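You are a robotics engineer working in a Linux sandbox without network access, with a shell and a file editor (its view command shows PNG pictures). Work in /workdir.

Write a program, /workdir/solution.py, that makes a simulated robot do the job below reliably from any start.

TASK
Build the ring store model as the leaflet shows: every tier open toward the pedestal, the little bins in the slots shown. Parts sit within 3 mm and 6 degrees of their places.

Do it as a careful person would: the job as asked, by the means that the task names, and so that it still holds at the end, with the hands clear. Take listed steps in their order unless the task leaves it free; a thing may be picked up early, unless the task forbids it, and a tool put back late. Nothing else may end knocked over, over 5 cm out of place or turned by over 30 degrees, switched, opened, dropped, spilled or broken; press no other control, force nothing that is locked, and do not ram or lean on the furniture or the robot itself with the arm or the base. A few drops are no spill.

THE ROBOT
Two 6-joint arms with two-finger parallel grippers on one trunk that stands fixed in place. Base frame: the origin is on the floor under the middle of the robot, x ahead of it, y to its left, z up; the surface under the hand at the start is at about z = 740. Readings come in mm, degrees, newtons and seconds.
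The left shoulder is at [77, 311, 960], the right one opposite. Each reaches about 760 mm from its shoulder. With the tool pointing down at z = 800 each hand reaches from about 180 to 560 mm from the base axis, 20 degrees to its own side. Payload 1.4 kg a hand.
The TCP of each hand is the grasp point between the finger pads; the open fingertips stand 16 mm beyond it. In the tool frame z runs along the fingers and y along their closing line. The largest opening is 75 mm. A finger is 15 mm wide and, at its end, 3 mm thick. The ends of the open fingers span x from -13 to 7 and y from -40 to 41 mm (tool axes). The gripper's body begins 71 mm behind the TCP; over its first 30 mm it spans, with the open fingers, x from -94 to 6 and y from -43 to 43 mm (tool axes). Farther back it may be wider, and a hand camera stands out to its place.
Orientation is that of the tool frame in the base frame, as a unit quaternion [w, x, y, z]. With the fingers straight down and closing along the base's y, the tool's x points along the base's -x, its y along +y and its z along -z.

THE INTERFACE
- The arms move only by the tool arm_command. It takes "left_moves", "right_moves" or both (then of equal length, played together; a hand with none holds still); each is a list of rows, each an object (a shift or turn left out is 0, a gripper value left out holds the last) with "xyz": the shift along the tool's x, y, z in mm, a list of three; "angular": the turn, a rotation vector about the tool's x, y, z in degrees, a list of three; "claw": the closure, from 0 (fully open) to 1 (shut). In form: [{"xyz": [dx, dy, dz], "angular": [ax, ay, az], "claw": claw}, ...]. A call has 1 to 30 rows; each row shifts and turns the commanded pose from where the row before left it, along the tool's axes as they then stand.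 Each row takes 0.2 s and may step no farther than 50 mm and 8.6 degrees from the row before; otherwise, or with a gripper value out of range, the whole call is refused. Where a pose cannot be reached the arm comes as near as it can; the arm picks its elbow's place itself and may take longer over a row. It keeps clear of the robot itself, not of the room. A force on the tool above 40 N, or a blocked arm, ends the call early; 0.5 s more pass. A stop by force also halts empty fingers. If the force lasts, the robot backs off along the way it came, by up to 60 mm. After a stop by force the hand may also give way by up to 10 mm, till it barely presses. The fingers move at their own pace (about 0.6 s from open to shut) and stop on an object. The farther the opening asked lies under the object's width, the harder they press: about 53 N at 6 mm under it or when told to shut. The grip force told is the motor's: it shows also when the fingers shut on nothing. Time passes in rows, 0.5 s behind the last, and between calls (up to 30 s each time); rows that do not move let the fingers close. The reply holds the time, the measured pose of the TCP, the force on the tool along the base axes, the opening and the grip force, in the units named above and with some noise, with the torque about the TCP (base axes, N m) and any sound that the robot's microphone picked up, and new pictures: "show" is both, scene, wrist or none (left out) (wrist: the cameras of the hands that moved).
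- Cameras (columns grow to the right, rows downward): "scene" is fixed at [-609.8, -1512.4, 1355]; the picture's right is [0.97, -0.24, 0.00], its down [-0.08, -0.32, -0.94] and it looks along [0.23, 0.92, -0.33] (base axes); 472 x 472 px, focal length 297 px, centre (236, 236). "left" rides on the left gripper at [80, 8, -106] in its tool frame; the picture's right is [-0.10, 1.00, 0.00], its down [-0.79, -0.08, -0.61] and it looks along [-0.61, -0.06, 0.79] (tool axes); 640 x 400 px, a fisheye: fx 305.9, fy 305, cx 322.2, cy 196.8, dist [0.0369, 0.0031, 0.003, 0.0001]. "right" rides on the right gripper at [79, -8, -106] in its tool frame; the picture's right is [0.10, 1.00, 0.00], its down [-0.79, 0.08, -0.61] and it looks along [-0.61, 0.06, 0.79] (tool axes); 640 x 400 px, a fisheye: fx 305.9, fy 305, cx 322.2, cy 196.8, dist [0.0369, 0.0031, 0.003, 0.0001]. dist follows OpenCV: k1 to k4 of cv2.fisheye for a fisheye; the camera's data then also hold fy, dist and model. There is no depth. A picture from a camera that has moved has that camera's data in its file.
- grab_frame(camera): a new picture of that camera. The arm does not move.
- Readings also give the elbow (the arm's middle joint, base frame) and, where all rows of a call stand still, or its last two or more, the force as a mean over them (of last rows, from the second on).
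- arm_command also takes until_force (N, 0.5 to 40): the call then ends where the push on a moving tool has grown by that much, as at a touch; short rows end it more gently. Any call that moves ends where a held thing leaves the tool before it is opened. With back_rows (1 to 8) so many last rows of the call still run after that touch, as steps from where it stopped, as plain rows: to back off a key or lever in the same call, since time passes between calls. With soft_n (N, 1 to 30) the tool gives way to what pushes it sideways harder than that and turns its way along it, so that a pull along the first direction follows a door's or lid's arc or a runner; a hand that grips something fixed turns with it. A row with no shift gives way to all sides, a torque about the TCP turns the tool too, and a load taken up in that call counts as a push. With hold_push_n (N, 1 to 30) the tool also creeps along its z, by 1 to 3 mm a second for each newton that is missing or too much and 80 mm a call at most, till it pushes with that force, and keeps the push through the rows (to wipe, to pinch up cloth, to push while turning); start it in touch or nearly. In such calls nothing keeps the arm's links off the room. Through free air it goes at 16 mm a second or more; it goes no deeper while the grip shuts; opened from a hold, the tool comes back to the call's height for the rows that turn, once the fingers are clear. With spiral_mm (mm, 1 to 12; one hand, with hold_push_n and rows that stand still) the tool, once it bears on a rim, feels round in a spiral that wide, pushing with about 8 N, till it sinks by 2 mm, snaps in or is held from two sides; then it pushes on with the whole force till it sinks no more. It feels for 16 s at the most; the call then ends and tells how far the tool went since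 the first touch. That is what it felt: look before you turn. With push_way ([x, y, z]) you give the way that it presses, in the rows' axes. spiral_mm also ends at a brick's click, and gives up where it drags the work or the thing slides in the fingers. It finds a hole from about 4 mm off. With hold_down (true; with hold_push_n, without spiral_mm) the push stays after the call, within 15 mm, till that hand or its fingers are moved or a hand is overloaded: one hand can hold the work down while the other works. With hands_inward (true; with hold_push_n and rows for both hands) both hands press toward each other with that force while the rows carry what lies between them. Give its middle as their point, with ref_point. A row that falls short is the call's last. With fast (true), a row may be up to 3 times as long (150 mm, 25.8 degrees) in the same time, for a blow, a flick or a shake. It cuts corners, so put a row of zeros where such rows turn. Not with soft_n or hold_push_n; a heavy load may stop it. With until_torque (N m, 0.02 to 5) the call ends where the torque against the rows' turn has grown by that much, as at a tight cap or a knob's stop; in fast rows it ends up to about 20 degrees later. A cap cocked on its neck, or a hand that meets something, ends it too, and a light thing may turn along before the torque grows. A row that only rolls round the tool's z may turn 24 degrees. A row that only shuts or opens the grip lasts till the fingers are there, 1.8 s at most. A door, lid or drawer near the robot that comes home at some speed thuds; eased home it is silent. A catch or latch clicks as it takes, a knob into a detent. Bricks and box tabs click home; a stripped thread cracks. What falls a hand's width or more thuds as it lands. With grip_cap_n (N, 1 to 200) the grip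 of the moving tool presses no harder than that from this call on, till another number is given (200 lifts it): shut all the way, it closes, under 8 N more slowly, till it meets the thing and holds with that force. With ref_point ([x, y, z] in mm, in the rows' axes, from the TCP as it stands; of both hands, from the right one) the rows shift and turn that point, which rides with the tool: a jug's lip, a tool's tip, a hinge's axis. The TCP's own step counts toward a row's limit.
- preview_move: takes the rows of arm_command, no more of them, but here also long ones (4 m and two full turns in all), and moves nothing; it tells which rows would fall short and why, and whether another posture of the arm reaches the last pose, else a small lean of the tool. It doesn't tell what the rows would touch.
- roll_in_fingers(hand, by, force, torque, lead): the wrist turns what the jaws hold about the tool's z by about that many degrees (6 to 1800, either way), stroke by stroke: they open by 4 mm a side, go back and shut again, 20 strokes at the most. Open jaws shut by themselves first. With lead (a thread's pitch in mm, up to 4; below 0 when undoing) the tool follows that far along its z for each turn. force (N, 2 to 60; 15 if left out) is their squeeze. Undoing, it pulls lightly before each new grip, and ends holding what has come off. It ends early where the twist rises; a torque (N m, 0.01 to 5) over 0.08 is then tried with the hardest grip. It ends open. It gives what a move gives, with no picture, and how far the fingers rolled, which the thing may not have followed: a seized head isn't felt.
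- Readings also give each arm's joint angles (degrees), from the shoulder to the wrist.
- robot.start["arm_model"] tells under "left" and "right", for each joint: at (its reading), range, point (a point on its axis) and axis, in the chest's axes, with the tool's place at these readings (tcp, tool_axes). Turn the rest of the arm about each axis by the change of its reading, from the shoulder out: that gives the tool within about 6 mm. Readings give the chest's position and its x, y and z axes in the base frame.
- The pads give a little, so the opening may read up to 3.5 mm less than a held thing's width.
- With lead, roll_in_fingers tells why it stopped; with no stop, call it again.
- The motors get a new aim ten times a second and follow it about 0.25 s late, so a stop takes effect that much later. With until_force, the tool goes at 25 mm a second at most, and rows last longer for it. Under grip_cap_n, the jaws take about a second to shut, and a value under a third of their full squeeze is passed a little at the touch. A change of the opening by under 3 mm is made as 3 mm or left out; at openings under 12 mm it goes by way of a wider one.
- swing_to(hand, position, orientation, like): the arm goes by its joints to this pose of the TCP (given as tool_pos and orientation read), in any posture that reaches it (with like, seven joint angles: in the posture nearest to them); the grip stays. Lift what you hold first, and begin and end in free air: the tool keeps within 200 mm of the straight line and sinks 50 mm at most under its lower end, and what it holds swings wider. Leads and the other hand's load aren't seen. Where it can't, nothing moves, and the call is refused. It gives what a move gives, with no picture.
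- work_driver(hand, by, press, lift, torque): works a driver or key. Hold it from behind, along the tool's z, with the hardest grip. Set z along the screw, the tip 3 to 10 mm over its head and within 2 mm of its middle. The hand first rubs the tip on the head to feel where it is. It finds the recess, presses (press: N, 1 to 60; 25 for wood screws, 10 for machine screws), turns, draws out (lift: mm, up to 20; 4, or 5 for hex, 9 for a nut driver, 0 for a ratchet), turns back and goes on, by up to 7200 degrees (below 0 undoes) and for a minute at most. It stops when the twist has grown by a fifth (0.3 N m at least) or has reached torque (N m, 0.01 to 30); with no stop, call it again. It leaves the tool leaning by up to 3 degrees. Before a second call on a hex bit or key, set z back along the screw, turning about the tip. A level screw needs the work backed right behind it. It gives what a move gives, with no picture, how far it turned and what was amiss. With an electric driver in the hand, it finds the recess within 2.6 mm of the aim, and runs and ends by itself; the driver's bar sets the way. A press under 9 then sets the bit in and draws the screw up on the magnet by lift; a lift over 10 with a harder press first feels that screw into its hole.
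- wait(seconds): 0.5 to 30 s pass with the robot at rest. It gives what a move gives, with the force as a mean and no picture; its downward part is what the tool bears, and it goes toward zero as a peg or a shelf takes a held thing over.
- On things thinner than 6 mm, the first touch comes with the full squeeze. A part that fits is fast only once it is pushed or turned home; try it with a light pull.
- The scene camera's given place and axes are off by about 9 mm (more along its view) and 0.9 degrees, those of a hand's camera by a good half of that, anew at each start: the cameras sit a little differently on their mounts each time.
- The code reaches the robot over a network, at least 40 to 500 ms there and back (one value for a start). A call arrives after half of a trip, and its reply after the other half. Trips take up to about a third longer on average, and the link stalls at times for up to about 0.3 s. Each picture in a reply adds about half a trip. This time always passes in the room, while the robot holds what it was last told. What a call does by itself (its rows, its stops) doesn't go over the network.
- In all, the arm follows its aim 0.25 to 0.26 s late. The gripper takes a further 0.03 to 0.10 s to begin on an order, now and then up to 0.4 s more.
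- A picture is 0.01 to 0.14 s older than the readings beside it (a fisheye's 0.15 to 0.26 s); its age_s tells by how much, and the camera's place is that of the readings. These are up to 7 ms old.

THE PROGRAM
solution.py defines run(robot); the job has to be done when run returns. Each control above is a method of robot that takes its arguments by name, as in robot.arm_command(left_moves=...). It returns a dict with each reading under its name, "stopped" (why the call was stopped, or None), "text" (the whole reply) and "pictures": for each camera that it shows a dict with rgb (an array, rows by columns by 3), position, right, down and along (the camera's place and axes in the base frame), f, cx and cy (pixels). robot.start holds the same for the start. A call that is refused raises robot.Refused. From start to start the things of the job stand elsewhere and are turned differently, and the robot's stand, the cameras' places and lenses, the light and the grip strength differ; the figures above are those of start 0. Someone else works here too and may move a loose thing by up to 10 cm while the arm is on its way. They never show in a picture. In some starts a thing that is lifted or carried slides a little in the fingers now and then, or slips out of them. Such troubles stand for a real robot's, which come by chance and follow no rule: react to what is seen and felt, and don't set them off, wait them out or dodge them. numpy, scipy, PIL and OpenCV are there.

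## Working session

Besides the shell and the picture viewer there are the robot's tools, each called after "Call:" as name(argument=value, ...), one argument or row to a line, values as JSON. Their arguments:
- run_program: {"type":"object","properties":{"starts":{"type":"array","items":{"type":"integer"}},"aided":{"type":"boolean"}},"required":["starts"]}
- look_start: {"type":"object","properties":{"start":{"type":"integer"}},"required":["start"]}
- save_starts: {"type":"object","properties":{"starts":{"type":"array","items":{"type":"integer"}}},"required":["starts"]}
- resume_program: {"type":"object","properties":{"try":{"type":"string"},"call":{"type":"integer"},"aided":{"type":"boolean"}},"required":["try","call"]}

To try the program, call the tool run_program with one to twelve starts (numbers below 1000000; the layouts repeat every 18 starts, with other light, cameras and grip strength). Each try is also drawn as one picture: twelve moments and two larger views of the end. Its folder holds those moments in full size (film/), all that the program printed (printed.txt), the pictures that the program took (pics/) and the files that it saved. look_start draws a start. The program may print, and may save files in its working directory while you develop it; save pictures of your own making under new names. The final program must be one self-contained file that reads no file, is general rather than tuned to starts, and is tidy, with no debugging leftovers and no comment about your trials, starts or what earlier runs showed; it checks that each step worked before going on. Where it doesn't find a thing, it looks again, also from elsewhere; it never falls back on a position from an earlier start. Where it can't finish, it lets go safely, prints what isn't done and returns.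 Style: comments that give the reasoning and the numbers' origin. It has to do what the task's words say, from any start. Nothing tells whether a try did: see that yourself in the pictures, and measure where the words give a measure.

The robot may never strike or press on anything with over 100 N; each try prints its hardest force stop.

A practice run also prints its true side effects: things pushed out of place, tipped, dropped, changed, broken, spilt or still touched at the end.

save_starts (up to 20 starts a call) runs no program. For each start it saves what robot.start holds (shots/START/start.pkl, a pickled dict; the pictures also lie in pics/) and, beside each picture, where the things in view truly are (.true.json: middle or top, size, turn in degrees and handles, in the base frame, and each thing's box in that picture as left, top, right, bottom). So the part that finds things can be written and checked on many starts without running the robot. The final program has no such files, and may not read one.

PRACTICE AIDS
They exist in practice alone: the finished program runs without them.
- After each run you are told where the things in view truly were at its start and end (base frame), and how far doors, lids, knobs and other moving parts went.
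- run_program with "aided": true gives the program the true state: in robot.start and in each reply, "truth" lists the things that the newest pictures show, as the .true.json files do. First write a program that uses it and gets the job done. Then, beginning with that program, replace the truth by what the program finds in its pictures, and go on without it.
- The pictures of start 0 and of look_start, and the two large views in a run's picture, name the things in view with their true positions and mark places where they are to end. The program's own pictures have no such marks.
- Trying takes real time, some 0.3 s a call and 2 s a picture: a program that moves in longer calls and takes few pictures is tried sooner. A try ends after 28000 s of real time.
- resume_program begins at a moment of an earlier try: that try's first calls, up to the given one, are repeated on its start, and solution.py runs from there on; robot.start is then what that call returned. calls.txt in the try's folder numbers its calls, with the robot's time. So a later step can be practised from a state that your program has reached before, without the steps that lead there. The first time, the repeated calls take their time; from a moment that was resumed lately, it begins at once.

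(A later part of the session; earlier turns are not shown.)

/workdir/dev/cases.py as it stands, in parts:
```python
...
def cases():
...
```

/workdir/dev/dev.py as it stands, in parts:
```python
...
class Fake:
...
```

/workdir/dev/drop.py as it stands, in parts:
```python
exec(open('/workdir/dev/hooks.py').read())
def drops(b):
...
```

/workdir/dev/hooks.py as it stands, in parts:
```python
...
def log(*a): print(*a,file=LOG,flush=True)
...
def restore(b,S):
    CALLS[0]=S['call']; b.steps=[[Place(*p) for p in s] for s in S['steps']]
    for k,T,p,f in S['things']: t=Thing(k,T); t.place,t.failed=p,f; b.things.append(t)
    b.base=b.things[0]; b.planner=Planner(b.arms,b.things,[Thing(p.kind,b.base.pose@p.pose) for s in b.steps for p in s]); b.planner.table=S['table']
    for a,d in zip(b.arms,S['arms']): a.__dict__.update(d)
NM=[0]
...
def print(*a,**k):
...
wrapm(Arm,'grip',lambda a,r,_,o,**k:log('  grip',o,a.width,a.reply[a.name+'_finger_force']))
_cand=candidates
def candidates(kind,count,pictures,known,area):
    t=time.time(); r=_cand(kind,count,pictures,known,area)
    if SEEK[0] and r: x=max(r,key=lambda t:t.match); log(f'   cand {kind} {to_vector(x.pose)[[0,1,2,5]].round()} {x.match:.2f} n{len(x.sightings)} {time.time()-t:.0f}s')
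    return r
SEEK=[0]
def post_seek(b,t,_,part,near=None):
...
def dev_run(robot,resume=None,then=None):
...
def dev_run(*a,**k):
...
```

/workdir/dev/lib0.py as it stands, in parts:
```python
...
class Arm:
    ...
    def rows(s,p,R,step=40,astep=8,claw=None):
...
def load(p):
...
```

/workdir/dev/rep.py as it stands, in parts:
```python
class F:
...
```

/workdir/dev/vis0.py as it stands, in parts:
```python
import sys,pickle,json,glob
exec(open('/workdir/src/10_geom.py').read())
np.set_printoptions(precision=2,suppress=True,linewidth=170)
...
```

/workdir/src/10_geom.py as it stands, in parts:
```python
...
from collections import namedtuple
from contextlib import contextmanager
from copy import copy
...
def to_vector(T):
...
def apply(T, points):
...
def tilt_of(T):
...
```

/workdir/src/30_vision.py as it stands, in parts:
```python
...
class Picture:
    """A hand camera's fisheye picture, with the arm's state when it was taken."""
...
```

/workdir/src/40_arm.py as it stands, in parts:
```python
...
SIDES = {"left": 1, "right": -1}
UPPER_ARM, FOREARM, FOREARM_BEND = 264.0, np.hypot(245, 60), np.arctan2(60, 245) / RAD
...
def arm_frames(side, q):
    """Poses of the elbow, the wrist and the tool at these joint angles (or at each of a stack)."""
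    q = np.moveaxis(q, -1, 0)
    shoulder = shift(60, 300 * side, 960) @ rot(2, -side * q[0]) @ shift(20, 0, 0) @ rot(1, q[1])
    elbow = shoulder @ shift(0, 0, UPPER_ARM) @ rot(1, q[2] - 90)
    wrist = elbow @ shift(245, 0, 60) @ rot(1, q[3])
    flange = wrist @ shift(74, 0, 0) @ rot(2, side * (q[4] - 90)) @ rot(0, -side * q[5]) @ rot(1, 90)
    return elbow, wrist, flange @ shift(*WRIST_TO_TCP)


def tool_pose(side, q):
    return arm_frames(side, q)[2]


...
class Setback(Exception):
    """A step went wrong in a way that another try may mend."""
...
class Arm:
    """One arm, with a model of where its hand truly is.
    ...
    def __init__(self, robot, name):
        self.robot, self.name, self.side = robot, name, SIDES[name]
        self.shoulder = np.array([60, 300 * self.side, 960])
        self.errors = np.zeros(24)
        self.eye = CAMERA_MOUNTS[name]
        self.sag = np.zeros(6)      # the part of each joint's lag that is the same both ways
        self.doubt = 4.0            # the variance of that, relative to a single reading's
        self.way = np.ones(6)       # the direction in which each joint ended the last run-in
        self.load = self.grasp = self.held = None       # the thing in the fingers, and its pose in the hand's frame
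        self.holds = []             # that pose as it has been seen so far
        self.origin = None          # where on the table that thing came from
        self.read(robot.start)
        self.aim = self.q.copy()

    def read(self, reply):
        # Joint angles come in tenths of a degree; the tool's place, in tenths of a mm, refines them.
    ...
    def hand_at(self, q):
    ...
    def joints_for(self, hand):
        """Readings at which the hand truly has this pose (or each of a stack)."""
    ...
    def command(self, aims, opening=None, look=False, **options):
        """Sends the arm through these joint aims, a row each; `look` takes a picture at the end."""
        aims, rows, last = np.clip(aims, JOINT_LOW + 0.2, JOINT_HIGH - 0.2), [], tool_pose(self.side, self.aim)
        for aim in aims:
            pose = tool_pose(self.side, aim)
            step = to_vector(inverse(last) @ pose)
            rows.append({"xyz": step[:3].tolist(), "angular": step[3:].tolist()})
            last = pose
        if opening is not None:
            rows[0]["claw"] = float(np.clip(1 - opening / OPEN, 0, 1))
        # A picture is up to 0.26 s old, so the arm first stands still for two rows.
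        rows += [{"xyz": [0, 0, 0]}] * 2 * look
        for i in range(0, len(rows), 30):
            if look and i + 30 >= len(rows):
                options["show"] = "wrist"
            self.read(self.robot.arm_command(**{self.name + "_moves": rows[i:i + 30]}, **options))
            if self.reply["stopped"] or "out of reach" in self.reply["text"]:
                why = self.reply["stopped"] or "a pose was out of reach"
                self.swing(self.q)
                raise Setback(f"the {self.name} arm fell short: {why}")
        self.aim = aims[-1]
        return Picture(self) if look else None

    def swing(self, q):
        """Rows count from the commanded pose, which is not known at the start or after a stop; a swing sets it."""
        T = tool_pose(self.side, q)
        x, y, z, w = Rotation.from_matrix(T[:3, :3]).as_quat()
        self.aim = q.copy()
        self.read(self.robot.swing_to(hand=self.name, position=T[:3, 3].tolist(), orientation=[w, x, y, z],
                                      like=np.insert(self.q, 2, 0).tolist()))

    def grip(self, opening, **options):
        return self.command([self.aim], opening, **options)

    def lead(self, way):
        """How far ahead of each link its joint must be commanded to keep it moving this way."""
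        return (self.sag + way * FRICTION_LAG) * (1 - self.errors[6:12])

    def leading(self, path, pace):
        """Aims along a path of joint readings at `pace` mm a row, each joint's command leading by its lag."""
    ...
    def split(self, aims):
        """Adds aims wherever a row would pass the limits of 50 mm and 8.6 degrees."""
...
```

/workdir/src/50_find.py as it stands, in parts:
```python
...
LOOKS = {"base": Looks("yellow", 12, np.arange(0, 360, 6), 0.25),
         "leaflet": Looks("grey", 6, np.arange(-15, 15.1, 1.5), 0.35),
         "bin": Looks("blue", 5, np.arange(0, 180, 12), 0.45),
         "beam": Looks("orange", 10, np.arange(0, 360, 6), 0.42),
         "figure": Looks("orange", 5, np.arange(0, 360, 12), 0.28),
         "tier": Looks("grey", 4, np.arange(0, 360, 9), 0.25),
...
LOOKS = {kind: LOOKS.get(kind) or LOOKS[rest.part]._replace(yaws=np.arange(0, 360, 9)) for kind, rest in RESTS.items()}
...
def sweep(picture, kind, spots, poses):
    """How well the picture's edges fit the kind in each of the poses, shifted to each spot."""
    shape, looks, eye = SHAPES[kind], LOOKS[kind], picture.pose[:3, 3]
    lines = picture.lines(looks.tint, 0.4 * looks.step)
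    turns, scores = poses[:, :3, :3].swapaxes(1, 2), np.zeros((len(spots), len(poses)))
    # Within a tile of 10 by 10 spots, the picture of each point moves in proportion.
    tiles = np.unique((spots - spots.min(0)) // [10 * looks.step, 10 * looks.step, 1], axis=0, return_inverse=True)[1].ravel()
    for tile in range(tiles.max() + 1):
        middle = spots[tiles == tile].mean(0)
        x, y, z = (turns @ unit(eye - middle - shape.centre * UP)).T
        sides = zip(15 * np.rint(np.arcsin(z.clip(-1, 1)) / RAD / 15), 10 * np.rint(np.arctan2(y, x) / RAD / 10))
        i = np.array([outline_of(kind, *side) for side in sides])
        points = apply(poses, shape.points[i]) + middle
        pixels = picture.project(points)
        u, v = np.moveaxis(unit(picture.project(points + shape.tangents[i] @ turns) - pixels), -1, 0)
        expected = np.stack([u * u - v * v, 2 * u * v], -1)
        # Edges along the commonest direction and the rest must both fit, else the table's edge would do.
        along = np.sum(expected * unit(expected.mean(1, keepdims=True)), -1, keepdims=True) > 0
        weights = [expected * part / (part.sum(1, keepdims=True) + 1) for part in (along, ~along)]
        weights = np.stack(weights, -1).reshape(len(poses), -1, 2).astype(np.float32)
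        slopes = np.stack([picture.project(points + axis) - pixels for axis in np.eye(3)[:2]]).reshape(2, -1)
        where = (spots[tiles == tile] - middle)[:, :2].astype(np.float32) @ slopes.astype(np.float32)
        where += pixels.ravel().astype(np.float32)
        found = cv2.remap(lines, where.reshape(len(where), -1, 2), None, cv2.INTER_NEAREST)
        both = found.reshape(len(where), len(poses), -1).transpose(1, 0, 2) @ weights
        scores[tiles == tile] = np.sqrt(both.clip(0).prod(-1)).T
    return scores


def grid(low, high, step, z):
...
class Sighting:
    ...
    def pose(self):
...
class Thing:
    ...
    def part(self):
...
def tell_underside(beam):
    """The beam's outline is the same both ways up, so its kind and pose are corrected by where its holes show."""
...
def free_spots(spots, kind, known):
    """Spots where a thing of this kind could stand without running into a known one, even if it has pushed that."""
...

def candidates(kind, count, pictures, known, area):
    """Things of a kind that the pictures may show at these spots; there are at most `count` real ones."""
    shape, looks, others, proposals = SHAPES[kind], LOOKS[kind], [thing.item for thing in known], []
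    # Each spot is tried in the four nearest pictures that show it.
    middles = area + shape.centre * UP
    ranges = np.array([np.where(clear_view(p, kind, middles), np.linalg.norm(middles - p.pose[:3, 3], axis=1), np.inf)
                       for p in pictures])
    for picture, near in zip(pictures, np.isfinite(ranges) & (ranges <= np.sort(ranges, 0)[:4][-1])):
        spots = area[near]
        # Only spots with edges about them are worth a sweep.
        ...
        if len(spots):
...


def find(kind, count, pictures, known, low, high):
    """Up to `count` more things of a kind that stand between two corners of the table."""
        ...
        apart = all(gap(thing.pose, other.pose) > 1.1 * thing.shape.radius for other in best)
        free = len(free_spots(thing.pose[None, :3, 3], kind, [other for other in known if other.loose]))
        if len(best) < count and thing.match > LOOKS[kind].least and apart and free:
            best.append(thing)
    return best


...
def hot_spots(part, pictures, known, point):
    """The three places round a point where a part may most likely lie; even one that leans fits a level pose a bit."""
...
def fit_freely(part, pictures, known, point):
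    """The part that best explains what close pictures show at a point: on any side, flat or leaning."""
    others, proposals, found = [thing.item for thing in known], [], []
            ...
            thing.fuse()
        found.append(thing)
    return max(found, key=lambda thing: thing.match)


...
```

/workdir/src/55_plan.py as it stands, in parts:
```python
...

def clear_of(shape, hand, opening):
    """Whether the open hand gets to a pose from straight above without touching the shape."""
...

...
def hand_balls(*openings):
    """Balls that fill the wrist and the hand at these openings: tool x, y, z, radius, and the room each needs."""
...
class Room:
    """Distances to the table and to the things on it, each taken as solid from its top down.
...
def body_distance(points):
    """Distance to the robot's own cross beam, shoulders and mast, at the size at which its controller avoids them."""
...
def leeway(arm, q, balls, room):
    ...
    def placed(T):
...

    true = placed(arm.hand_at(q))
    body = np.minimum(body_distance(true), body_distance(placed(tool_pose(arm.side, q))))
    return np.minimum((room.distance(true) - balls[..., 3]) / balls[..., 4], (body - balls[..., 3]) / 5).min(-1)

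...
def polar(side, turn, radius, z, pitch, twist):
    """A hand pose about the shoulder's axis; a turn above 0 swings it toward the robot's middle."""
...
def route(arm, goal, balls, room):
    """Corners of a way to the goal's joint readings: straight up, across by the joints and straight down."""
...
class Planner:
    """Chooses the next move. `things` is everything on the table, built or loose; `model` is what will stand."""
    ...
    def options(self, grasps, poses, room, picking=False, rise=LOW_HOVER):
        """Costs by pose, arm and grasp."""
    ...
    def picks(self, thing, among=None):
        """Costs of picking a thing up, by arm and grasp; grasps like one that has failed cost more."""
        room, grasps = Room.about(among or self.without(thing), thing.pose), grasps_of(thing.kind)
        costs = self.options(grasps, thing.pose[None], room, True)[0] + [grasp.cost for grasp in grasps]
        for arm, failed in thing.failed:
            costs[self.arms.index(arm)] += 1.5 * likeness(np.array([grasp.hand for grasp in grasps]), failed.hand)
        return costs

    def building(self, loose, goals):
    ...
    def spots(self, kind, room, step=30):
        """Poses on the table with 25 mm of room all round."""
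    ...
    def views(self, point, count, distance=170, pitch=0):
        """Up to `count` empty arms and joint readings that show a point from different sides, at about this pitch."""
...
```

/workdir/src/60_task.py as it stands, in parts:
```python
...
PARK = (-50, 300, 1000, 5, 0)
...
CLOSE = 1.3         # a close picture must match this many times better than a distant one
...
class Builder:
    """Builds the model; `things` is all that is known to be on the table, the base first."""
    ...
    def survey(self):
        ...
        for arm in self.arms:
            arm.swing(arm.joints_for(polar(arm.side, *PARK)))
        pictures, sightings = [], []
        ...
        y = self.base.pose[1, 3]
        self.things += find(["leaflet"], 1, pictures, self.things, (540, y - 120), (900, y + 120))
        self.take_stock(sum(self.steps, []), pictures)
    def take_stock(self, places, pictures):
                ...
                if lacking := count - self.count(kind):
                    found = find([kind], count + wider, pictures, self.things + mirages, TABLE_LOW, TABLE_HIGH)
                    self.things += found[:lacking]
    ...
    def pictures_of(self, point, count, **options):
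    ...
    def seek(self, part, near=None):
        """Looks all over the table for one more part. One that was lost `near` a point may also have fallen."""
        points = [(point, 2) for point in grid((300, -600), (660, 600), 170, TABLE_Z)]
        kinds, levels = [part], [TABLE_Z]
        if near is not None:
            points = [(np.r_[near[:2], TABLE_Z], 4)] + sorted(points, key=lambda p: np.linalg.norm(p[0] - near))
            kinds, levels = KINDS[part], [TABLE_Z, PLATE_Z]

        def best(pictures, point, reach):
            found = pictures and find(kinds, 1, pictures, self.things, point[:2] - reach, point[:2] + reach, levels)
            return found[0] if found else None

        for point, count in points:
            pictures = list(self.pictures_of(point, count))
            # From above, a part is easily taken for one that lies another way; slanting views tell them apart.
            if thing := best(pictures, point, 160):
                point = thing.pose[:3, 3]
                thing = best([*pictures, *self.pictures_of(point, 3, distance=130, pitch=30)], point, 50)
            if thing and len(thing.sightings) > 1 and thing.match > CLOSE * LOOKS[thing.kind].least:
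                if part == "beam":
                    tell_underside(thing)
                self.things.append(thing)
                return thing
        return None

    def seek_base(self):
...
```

View /workdir/pics/a.png

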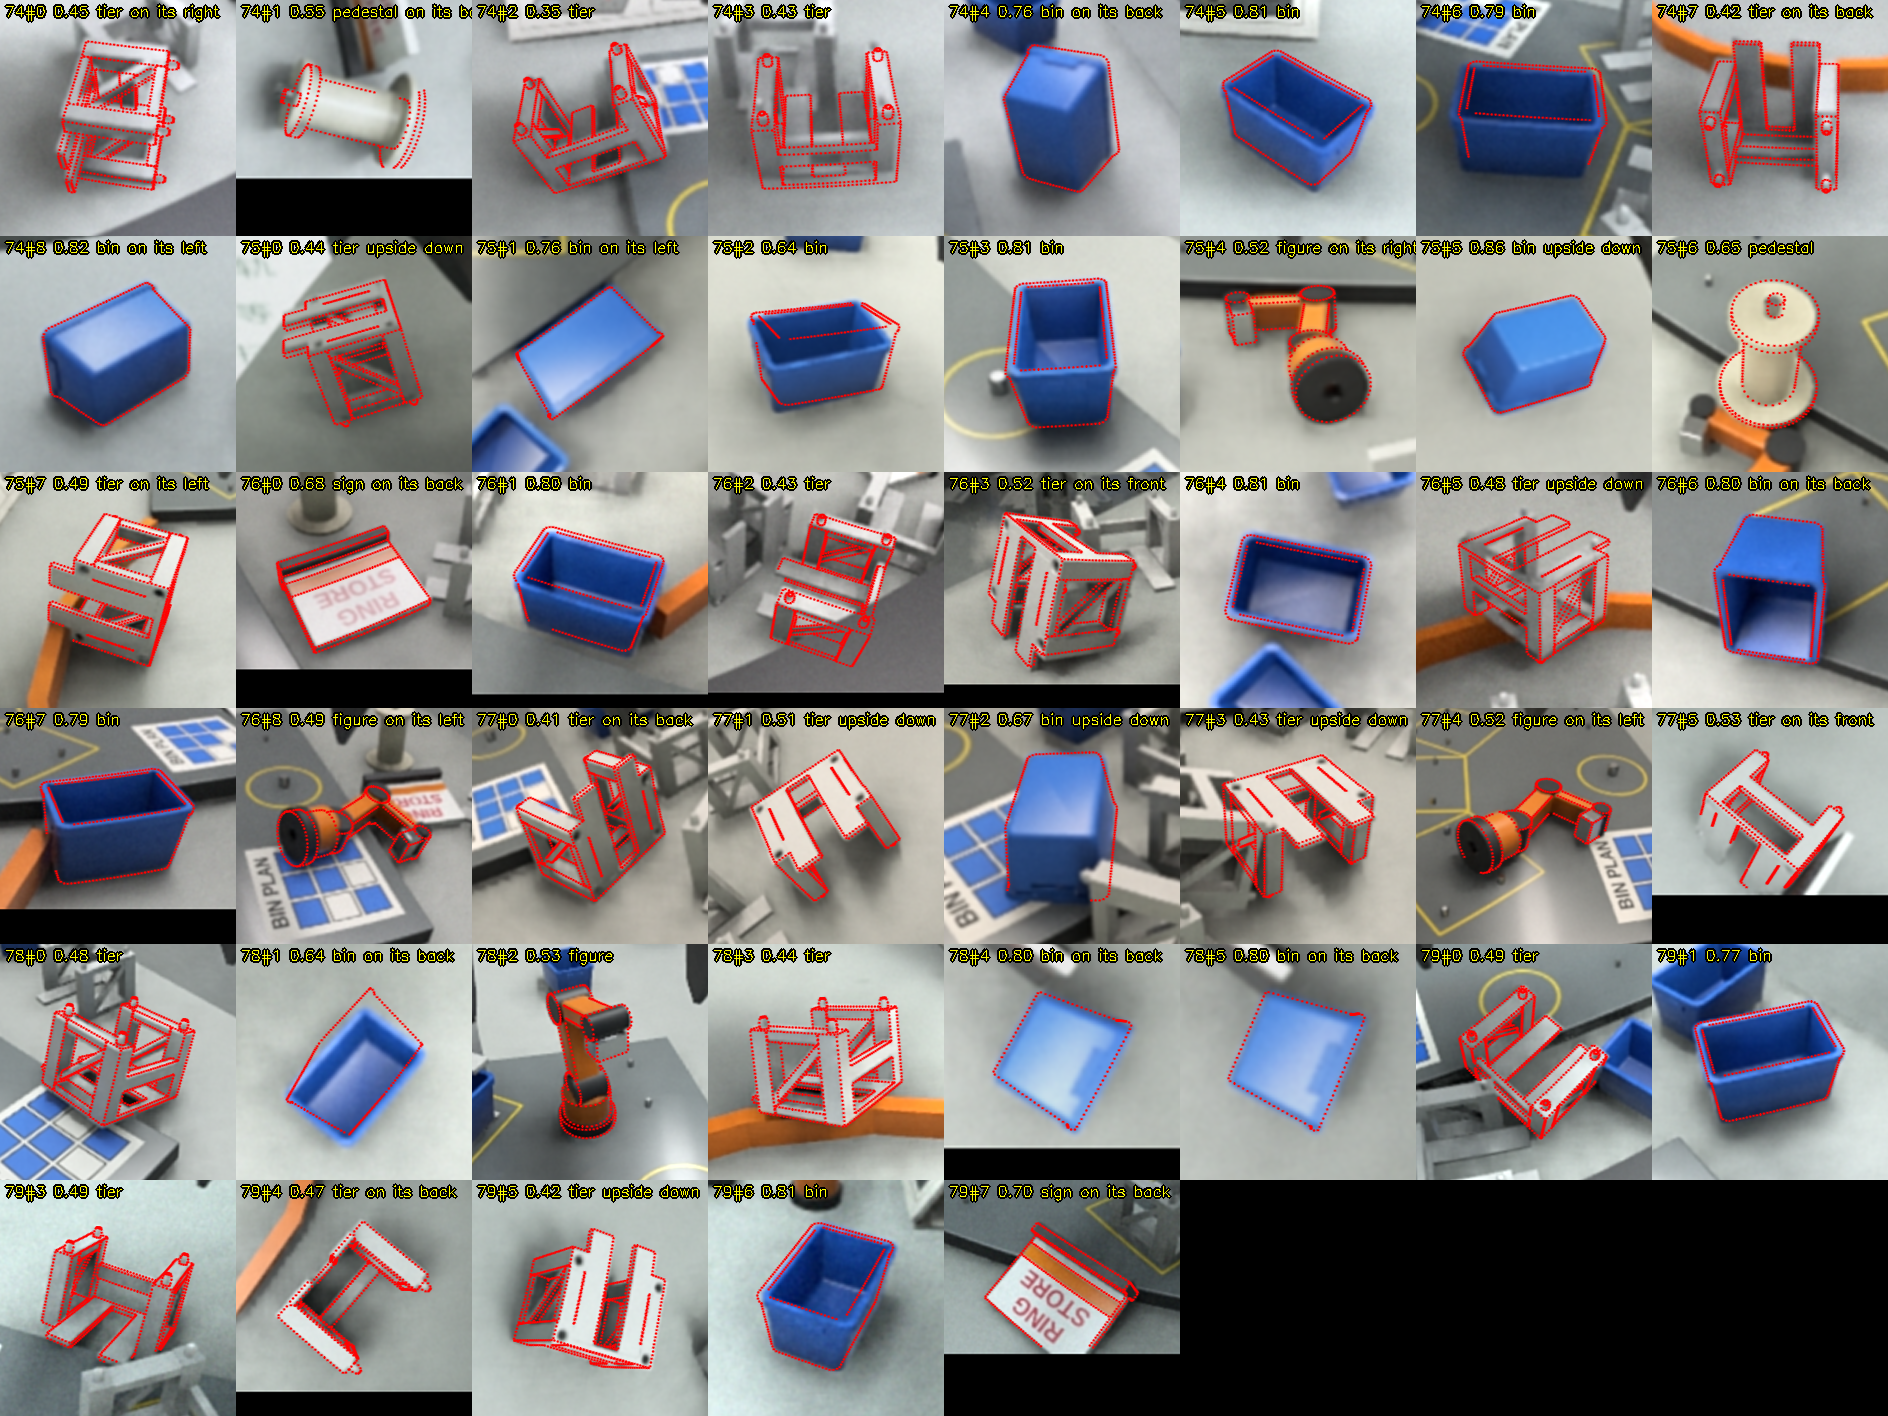

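```bash
cd /workdir; cat > /tmp/a.py <<'E'
import glob,re
tot=picks=re_picks=0
for f in sorted(glob.glob('runs/0[45]*/log.txt')):
    if f.startswith('runs/056'): continue
    L=open(f).read().split('\n'); 
    if not any(l.startswith('survey') for l in L): continue
    tot+=1; picks+=sum(l.startswith('== call') for l in L); re_picks+=sum('sits False' in l for l in L)
    for i,l in enumerate(L):
        if l.startswith('!!') and ('slipped' in l or 'leaves' in l or 'left the' in l or 'held' in l):
            j=max(k for k in range(i) if L[k].startswith('== call'))
            nrel=sum(' rel ' in x for x in L[j:i]); s=[x for x in L[i:i+40] if x.startswith(' seek')]
            print(f[5:17],L[j][3:75],'| rel',nrel,'|',(s[0][:80] if s else ''))
print(tot,picks,re_picks)
E
python /tmp/a.py
```

```text
041_start51/ call 29 real 128 figure [ 605.  -57. -145.] Lw18y90p50 cost 2.2 -> [ 410 | rel 0 |  seek figure 47 -> ('figure on its left', array([634., -40., 740., 127.]), 0.52)
041_start51/ call 29 real 128 figure [ 605.  -57. -145.] Lw18y90p50 cost 2.2 -> [ 410 | rel 0 |  seek figure 47 -> ('figure on its left', array([634., -40., 740., 127.]), 0.52)
041_start51/ call 269 real 493 tier [407. 262. -15.] Lw58y90p30 cost 0.2 -> tier 3 of | rel 0 |  seek tier 286 -> ('tier', array([402., 278., 740., -10.]), 0.48)
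041_start51/ call 269 real 493 tier [407. 262. -15.] Lw58y90p30 cost 0.2 -> tier 3 of | rel 0 |  seek tier 286 -> ('tier', array([402., 278., 740., -10.]), 0.48)
041_start53/ call 220 real 389 tier [ 488.  296. -112.] Lw58y90p10 cost 0.4 -> tier 3 | rel 0 |  seek tier 235 -> ('tier on its left', array([ 430.,  217.,  740., -152.]), 0.46
041_start53/ call 220 real 389 tier [ 488.  296. -112.] Lw58y90p10 cost 0.4 -> tier 3 | rel 0 |  seek tier 235 -> ('tier on its left', array([ 430.,  217.,  740., -152.]), 0.46
043_start59/ call 378 real 644 figure [ 556. -449.  -39.] Rw18y90p25 cost 0.2 -> figu | rel 0 |  seek figure 394 -> ('figure on its left', array([ 538., -389.,  740., -107.]), 
043_start59/ call 378 real 644 figure [ 556. -449.  -39.] Rw18y90p25 cost 0.2 -> figu | rel 0 |  seek figure 394 -> ('figure on its left', array([ 538., -389.,  740., -107.]), 
047_start68/ call 267 real 484 tier [228. 461.  -1.] Lw44y0p-10 cost 2.3 -> [260. 470 | rel 0 |  seek tier 286 -> ('tier', array([244., 464., 740.,  -1.]), 0.44)
047_start68/ call 267 real 484 tier [228. 461.  -1.] Lw44y0p-10 cost 2.3 -> [260. 470 | rel 0 |  seek tier 286 -> ('tier', array([244., 464., 740.,  -1.]), 0.44)
047_start71/ call 153 real 315 tier [498. 210. -91.] Lw58y90p10 cost 0.1 -> tier 2 of | rel 0 |  seek tier 170 -> ('tier on its back', array([ 594.,  189.,  740., -175.]), 0.39
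047_start71/ call 153 real 315 tier [498. 210. -91.] Lw58y90p10 cost 0.1 -> tier 2 of | rel 0 |  seek tier 170 -> ('tier on its back', array([ 594.,  189.,  740., -175.]), 0.39
047_start72/ call 78 real 218 tier [306. 205. -32.] Lw58y90p30 cost 0.2 -> tier 1 of  | rel 0 |  seek tier 99 -> ('tier', array([277., 164., 740., -60.]), 0.41)
047_start72/ call 78 real 218 tier [306. 205. -32.] Lw58y90p30 cost 0.2 -> tier 1 of  | rel 0 |  seek tier 99 -> ('tier', array([277., 164., 740., -60.]), 0.41)
047_start72/ call 794 real 1356 beam [350. 438.  45.] Lw9y18p40 cost 4.0 -> beam  | rel 0 |  seek beam 813 -> ('beam', array([354., 443., 740.,  46.]), 0.74)
047_start72/ call 794 real 1356 beam [350. 438.  45.] Lw9y18p40 cost 4.0 -> beam  | rel 0 |  seek beam 813 -> ('beam', array([354., 443., 740.,  46.]), 0.74)
047_start73/ call 78 real 198 tier [331. 293. -74.] Lw58y90p35 cost 2.4 -> tier 1 of  | rel 0 |  seek tier 99 -> ('tier', array([381., 284., 740., -70.]), 0.44)
047_start73/ call 78 real 198 tier [331. 293. -74.] Lw58y90p35 cost 2.4 -> tier 1 of  | rel 0 |  seek tier 99 -> ('tier', array([381., 284., 740., -70.]), 0.44)
050_start82/ call 57 real 191 tier [443. 432.  12.] Lw58y90p40 cost 1.5 -> tier 1 of  | rel 0 |  seek tier 79 -> ('tier', array([465., 455., 740.,  21.]), 0.45)
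050_start82/ call 57 real 191 tier [443. 432.  12.] Lw58y90p40 cost 1.5 -> tier 1 of  | rel 0 |  seek tier 79 -> ('tier', array([465., 455., 740.,  21.]), 0.45)
050_start82/ call 144 real 333 tier [531. 334. -14.] Lw58y90p10 cost 0.0 -> tier 2 of | rel 0 |  seek tier 165 -> ('tier', array([521., 381., 740.,   8.]), 0.46)
050_start82/ call 144 real 333 tier [531. 334. -14.] Lw58y90p10 cost 0.0 -> tier 2 of | rel 0 |  seek tier 165 -> ('tier', array([521., 381., 740.,   8.]), 0.46)
050_start84/ call 227 real 456 tier [ 284.  255. -129.] Rw44y-180p40 cost 1.9 -> tier | rel 0 |  seek tier 264 -> ('tier', array([ 308.,  207.,  740., -144.]), 0.47)
050_start84/ call 227 real 456 tier [ 284.  255. -129.] Rw44y-180p40 cost 1.9 -> tier | rel 0 |  seek tier 264 -> ('tier', array([ 308.,  207.,  740., -144.]), 0.47)
050_start84/ call 264 real 541 tier [ 308.  207. -144.] Lw58y90p45 cost 1.1 -> tier 3 | rel 0 |  seek tier 289 -> ('tier', array([358., 131., 740., 175.]), 0.47)
050_start84/ call 264 real 541 tier [ 308.  207. -144.] Lw58y90p45 cost 1.1 -> tier 3 | rel 0 |  seek tier 289 -> ('tier', array([358., 131., 740., 175.]), 0.47)
050_start84/ call 414 real 810 beam [588. 235. -94.] Lw9y18p45 cost 3.3 -> beam  | rel 0 |  seek beam 497 -> None
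050_start84/ call 414 real 810 beam [588. 235. -94.] Lw9y18p45 cost 3.3 -> beam  | rel 0 |  seek beam 497 -> None
050_start85/ call 62 real 203 tier [214. -59.  -1.] Lw44y0p-10 cost 2.8 -> [260. 230. | rel 0 |  seek tier 83 -> ('tier on its right', array([309., 229., 740.,   8.]), 0.43)
050_start85/ call 62 real 203 tier [214. -59.  -1.] Lw44y0p-10 cost 2.8 -> [260. 230. | rel 0 |  seek tier 83 -> ('tier on its right', array([309., 229., 740.,   8.]), 0.43)
055_start102 call 45 real 152 tier [ 398.  138. -100.] Lw58y90p35 cost 0.4 -> tier 1  | rel 0 | 
055_start102 call 45 real 152 tier [ 398.  138. -100.] Lw58y90p35 cost 0.4 -> tier 1  | rel 0 | 
055_start90/ call 275 real 539 tier [497. 242. 154.] Lw58y90p20 cost 1.5 -> tier 3 of | rel 0 | 
055_start90/ call 275 real 539 tier [497. 242. 154.] Lw58y90p20 cost 1.5 -> tier 3 of | rel 0 | 
39 969 27
```

```bash
cd /workdir; cat > /tmp/e.py <<'E'
exec(open('/workdir/dev/rep.py').read()); rep=F('src/50_find.py')
rep('''    tiles = np.unique((spots - spots.min(0)) // [10 * looks.step, 10 * looks.step, 1], axis=0, return_inverse=True)[1].ravel()
''','''    tiles = (spots - spots.min(0)) // [10 * looks.step, 10 * looks.step, 1]
    tiles = np.unique(tiles, axis=0, return_inverse=True)[1].ravel()
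''')
rep('''        free = len(free_spots(thing.pose[None, :3, 3], kind, [other for other in known if other.loose]))
        if len(best) < count and thing.match > LOOKS[kind].least and apart and free:
''','''        if len(best) < count and apart and plausible(thing, known):
''')
rep('''def candidates(kind''','''def plausible(thing, known):
    """Whether the pictures show a thing, and it is not a known one seen again. It may lean over the base's edge."""
    free = len(free_spots(thing.pose[None, :3, 3], thing.kind, known[1:]))
    return free and thing.match > LOOKS[thing.kind].least


def candidates(kind''')
rep('''    """The part that best explains what close pictures show at a point: on any side, flat or leaning."""''','''    """The part that best explains what close pictures show at a point, on any side, flat or leaning; or None."""''')
rep('''        found.append(thing)
    return max(found, key=lambda thing: thing.match)
''','''        if plausible(thing, known):
            found.append(thing)
    return max(found, key=lambda thing: thing.match, default=None)
''')
rep=F('src/60_task.py')
rep('''find(["leaflet"], 1''','''find("leaflet", 1''')
rep('''find([kind], count + wider''','''find(kind, count + wider''')
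rep('''        """Looks all over the table for one more part. One that was lost `near` a point may also have fallen."""
        points = [(point, 2) for point in grid((300, -600), (660, 600), 170, TABLE_Z)]
        kinds, levels = [part], [TABLE_Z]
        if near is not None:
            points = [(np.r_[near[:2], TABLE_Z], 4)] + sorted(points, key=lambda p: np.linalg.norm(p[0] - near))
            kinds, levels = KINDS[part], [TABLE_Z, PLATE_Z]

        def best(pictures, point, reach):
            found = pictures and find(kinds, 1, pictures, self.things, point[:2] - reach, point[:2] + reach, levels)
            return found[0] if found else None

        for point, count in points:
            pictures = list(self.pictures_of(point, count))
            # From above, a part is easily taken for one that lies another way; slanting views tell them apart.
            if thing := best(pictures, point, 160):
                point = thing.pose[:3, 3]
                thing = best([*pictures, *self.pictures_of(point, 3, distance=130, pitch=30)], point, 50)
            if thing and len(thing.sightings) > 1 and thing.match > CLOSE * LOOKS[thing.kind].least:
                if part == "beam":
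                    tell_underside(thing)
                self.things.append(thing)
                return thing
        return None
''','''        """Looks all over the table for one more part; first `near` the point where it was lost, if it was."""
        points = [(point, 3) for point in grid((300, -600), (660, 600), 170, TABLE_Z)]
        if near is not None:
            points = [(np.r_[near[:2], TABLE_Z], 4)] + sorted(points, key=lambda p: np.linalg.norm(p[0] - near))
        for point, count in points:
            pictures = list(self.pictures_of(point, count))
            for spot in hot_spots(part, pictures, self.things, point):
                # From above, a part is easily taken for one that lies another way; slanting views tell them apart.
                if thing := fit_freely(part, pictures, self.things, spot):
                    slanting = self.pictures_of(thing.pose[:3, 3], 3, distance=130, pitch=30)
                    thing = fit_freely(part, [*pictures, *slanting], self.things, thing.pose[:3, 3])
                if thing and len(thing.sightings) > 1 and thing.match > CLOSE * LOOKS[thing.kind].least:
                    if part == "beam":
                        tell_underside(thing)
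                    self.things.append(thing)
                    return thing
        return None
''')
rep=F('src/55_plan.py')
rep('''def clear_of(shape, hand, opening):''','''def clear_of(shape, hand, opening):''')
rep('''        costs = self.options(grasps, thing.pose[None], room, True)[0] + [grasp.cost for grasp in grasps]
''','''        costs = self.options(grasps, thing.pose[None], room, True)[0] + [grasp.cost for grasp in grasps]
        if tilt_of(thing.pose) > 6:     # coming straight down, the fingers can brush a thing that leans
            shape = thing.shape.placed(thing.pose)
            costs += [0 if clear_of(shape, thing.pose @ grasp.pick, grasp.entry) else 3 for grasp in grasps]
''')
rep('''    true = placed(arm.hand_at(q))
    body = np.minimum(body_distance(true), body_distance(placed(tool_pose(arm.side, q))))
''','''    shoulder, tool = arm_frames(arm.side, q)
    true, read = placed(arm.hand_at(q)), placed(tool)
    # Drawn far in, the hand's camera can meet the upper arm, which the controller takes as 35 mm round.
    upper_arm = np.linalg.norm((read - shoulder[..., None, :3, 3]) @ shoulder[..., :3, :2], axis=-1) - 38
    body = np.min([body_distance(true), body_distance(read), upper_arm], 0)
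''')
rep=F('src/40_arm.py')
rep('''    """Poses of the elbow, the wrist and the tool at these joint angles (or at each of a stack)."""''','''    """Poses of the upper arm and of the tool at these joint angles (or at each of a stack)."""''')
rep('''    return elbow, wrist, flange @''','''    return shoulder, flange @''')
rep("arm_frames(side, q)[2]","arm_frames(side, q)[1]")
rep('''                why = self.reply["stopped"] or "a pose was out of reach"
                self.swing(self.q)
                raise Setback(f"the {self.name} arm fell short: {why}")
        self.aim = aims[-1]
        return Picture(self) if look else None

    def swing(self, q):
        """Rows count from the commanded pose, which is not known at the start or after a stop; a swing sets it."""
        T = tool_pose(self.side, q)
        x, y, z, w = Rotation.from_matrix(T[:3, :3]).as_quat()
        self.aim = q.copy()
        self.read(self.robot.swing_to(hand=self.name, position=T[:3, 3].tolist(), orientation=[w, x, y, z],
                                      like=np.insert(self.q, 2, 0).tolist()))
''','''                why = self.reply["stopped"] or "a pose was out of reach"
                self.anchor(self.q)
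                raise Setback(f"the {self.name} arm fell short: {why}")
        self.aim = aims[-1]
        picture = Picture(self) if look else None
        if not self.anchored:
            self.anchor(self.aim)
        return picture

    def anchor(self, q):
        """Rows count from the commanded pose, which is not known at the start or after a stop; a swing sets it.

        Right next to the robot's body a swing is refused; then it has to wait till the arm has come away.
        """
        T = tool_pose(self.side, q)
        x, y, z, w = Rotation.from_matrix(T[:3, :3]).as_quat()
        self.aim, self.anchored = q.copy(), False
        with suppress(self.robot.Refused):
            self.read(self.robot.swing_to(hand=self.name, position=T[:3, 3].tolist(), orientation=[w, x, y, z],
                                          like=np.insert(self.q, 2, 0).tolist()))
            self.anchored = True
''')
rep('''        self.aim = self.q.copy()

    def read''','''        self.aim, self.anchored = self.q.copy(), False

    def read''')
rep=F('src/60_task.py')
rep("arm.swing(arm.joints_for(polar(arm.side, *PARK)))","arm.anchor(arm.joints_for(polar(arm.side, *PARK)))")
rep=F('src/10_geom.py')
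rep("from contextlib import contextmanager","from contextlib import contextmanager, suppress")
E
python /tmp/e.py; grep -n "swing(" src/*.py dev/*.py dev/*.sh | head; awk 'length>120' src/*.py
```

```text
dev/good1.py:706:                self.swing(self.q)
dev/good1.py:711:    def swing(self, q):
dev/good1.py:1648:            arm.swing(arm.joints_for(polar(arm.side, *PARK)))
dev/good2.py:722:                self.swing(self.q)
dev/good2.py:727:    def swing(self, q):
dev/good2.py:1697:            arm.swing(arm.joints_for(polar(arm.side, *PARK)))
```

```bash
cd /workdir; cat > /tmp/e.py <<'E'
exec(open('/workdir/dev/rep.py').read())
rep=F('src/55_plan.py')
rep('''    upper_arm = np.linalg.norm((read - shoulder[..., None, :3, 3]) @ shoulder[..., :3, :2], axis=-1) - 38
''','''    local = apply(inverse(shoulder), read)
    upper_arm = np.linalg.norm(local - local.clip(0, UPPER_ARM) * UP, axis=-1) - 38
''')
rep=F('src/40_arm.py')
rep('''                self.anchor(self.q)
''','''                self.aim, self.anchored = self.q.copy(), False
                self.anchor(self.aim)
''')
rep('''        self.aim, self.anchored = q.copy(), False
        with suppress''','''        with suppress''')
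rep('''            self.anchored = True
''','''            self.aim, self.anchored = q.copy(), True
''')
rep=F('dev/hooks.py')
rep('''_cand=candidates
def candidates(kind,count,pictures,known,area):
    t=time.time(); r=_cand(kind,count,pictures,known,area)
    if SEEK[0] and r: x=max(r,key=lambda t:t.match); log(f'   cand {kind} {to_vector(x.pose)[[0,1,2,5]].round()} {x.match:.2f} n{len(x.sightings)} {time.time()-t:.0f}s')
    return r
''','''_cand=fit_freely
def fit_freely(part,pictures,known,point):
    t=time.time(); x=_cand(part,pictures,known,point)
    log(f'   cand {point.round()} {len(pictures)} pics',x and f'{x.kind} {to_vector(x.pose)[[0,1,2,5]].round()} tilt {tilt_of(x.pose):.0f} {x.match:.2f} n{len(x.sightings)}',f'{time.time()-t:.0f}s')
    return x
''')
rep("for a,d in zip(b.arms,S['arms']): a.__dict__.update(d)","for a,d in zip(b.arms,S['arms']): a.__dict__.update(d); a.anchored=True")
E
python /tmp/e.py; cat > /tmp/a.py <<'E'
exec(open('dev/cases.py').read())
for c in cases():
    if c['name'] not in ('75#2','78#1'): continue
    d=c['d']; S=pickle.load(open(sorted(glob.glob(f'runs/{d}/st/*.pkl'))[0],'rb')) if glob.glob(f'runs/{d}/st/*.pkl') else None
    arms=[Arm(Fake(_st),h) for h in SIDES]
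    if S:
        for a,x in zip(arms,S['arms']): a.__dict__.update(x)
    pl=Planner(arms,c['known'],[]); V=list(pl.views(c['near'],4,distance=190))
    arm=V[2][0]; arm.q=V[2][1].copy(); arm.aim=arm.q.copy()
    path=route(arm,V[3][1],hand_balls(75),Room(c['known'])); print(np.array(path).round())
    t=[t for t in c['known'] if t.loose][0]; t0=time.time(); print(pl.picks(t).min(),time.time()-t0)
E
python /tmp/a.py; cat dev/off.py | head -30; ls dev
```

```text
[[-46. -18. 132.  66.  75.  94.]
 [-46. -18. 132.  66.  75.  94.]
 [-46. -18. 132.  66.  75.  94.]
 [ 26. -19. 126.  72. 105. -94.]
 [ 26. -19. 126.  72. 105. -94.]
 [ 26. -18. 132.  66. 105. -94.]
 [ 26. -17. 136.  60. 105. -94.]]
0.015388922729619892 0.04455757141113281
[[ -7. -19. 133.  64.  75.  93.]
 [ -7. -19. 133.  64.  75.  93.]
 [ -7. -19. 133.  64.  75.  93.]
 [ 66. -20. 128.  69. 103. -93.]
 [ 66. -20. 128.  69. 103. -93.]
 [ 67. -20. 133.  64. 103. -93.]
 [ 67. -18. 138.  57. 103. -93.]]
0.0 0.044469594955444336
# offline planning from a saved state
exec(open('/workdir/dev/replay.py').read())
import resource
def builder(d,call):
    S=pickle.load(open(f'/workdir/runs/{d}/st/{call}.pkl','rb')); b=Builder(Fake(_st)); b.steps=[[Place(*p) for p in s] for s in S['steps']]
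    for k,T,p,f in S['things']: t=Thing(k,T); t.place=p; b.things.append(t)
    b.base=b.things[0]; b.planner=Planner(b.arms,b.things,[Thing(p.kind,b.base.pose@p.pose) for s in b.steps for p in s]); b.planner.table=S['table']
    for a,x in zip(b.arms,S['arms']): a.__dict__.update(x); a.q=a.aim.copy()
    return b
def gname(arm,g):
    H=g.hand; return f"{arm.name[0].upper()}w{g.width}y{wrap(yaw_of(H@rot(1,180))):.0f}p{np.arcsin(-H[2,0])/RAD:.0f}{'' if np.allclose(H,g.pick) else 'S'}"
def show(m): return f"{m.thing.kind} {to_vector(m.thing.pose)[[0,1,5]].round()} {gname(m.arm,m.grasp)} cost {m.cost:.1f} -> {m.place or to_vector(m.goal)[[0,1,5]].round()}"
def mem(): return resource.getrusage(resource.RUSAGE_SELF).ru_maxrss//1024
asl.py
base_find.py
beam1.py
beam2.py
beam3.py
beamx.py
binchk.py
binerr.py
cal3.py
cases.py
desc.py
dev.py
draw.py
drop.py
ends.py
eye2.py
fallen.py
fing0.py
fit3.py
fitbase.py
fitfing.py
fitparts.py
fitparts2.py
fittier.py
fric.py
good1.py
good2.py
heights.py
hooks.py
inhand.py
keep.pkl
kinfit.py
lastfirst.py
lastpics.py
lay0.pkl
lay10.pkl
lay11.pkl
lay12.pkl
lay13.pkl
lay17.pkl
lay2.pkl
lay4.pkl
lay9.pkl
lib0.py
log6.pkl
log7.pkl
log8.pkl
lookat.py
mkres.sh
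near.py
noise.py
nudge.py
off.py
old.py
ph.py
pics.py
pnp6.pkl
rect.py
rect2.py
rep.py
replay.py
resurvey.py
rim.py
showc.py
st.pkl
stat.py
stick.py
stub.py
sum.sh
surv.py
teye.py
tfind.py
tplan.py
tr.py
tr2.py
tright.py
truthchk.py
tsite.py
updown.py
vis0.py
why.py
why2.py
x3.pkl
```

```bash
cd /workdir; cat > dev/chaos.py <<'E'
exec(open('/workdir/dev/hooks.py').read())
ARMED=[None]; RNG=[None]; P_DROP=.22
_pick=Builder.pick
def pick(b,arm,thing,grasp):
    _pick(b,arm,thing,grasp)
    if RNG[0] is None: RNG[0]=np.random.default_rng(int(abs(b.base.pose[0,3])*1000))
    ARMED[0]=arm if RNG[0].random()<P_DROP*{'bin':.4,'tier':1}.get(thing.part,1.3) and thing.pose[2,3]<750 else None
Builder.pick=pick
class Chaos:
    def __init__(s,r): s.r=r; s.start=r.start; s.Refused=r.Refused
    def __getattr__(s,n): return getattr(s.r,n)
    def arm_command(s,**k):
        a=ARMED[0]; key=a and a.name+'_moves'
        if a and key in k and a.load and len(k[key])>8:
            ARMED[0]=None; rows=k[key]; i=int(min(RNG[0].integers(1,8),len(rows)-4)); rows=[dict(r) for r in rows[:i+3]]
            rows[i]['claw']=float(np.clip(1-a.grasp.entry/75,0,1)); shut=float(np.clip(1-a.grasp.aim/75,0,1))
            rows+=[{'xyz':[0,0,0]}]*2+[{'xyz':[0,0,0],'claw':shut}]+[{'xyz':[0,0,0]}]*8
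            r=s.r.arm_command(**{key:rows}); r['stopped']='chaos'; return r
        return s.r.arm_command(**k)
def run(robot): dev_run(Chaos(robot))
E
cp dev/chaos.py solution.py
```

```text
(no output)
```

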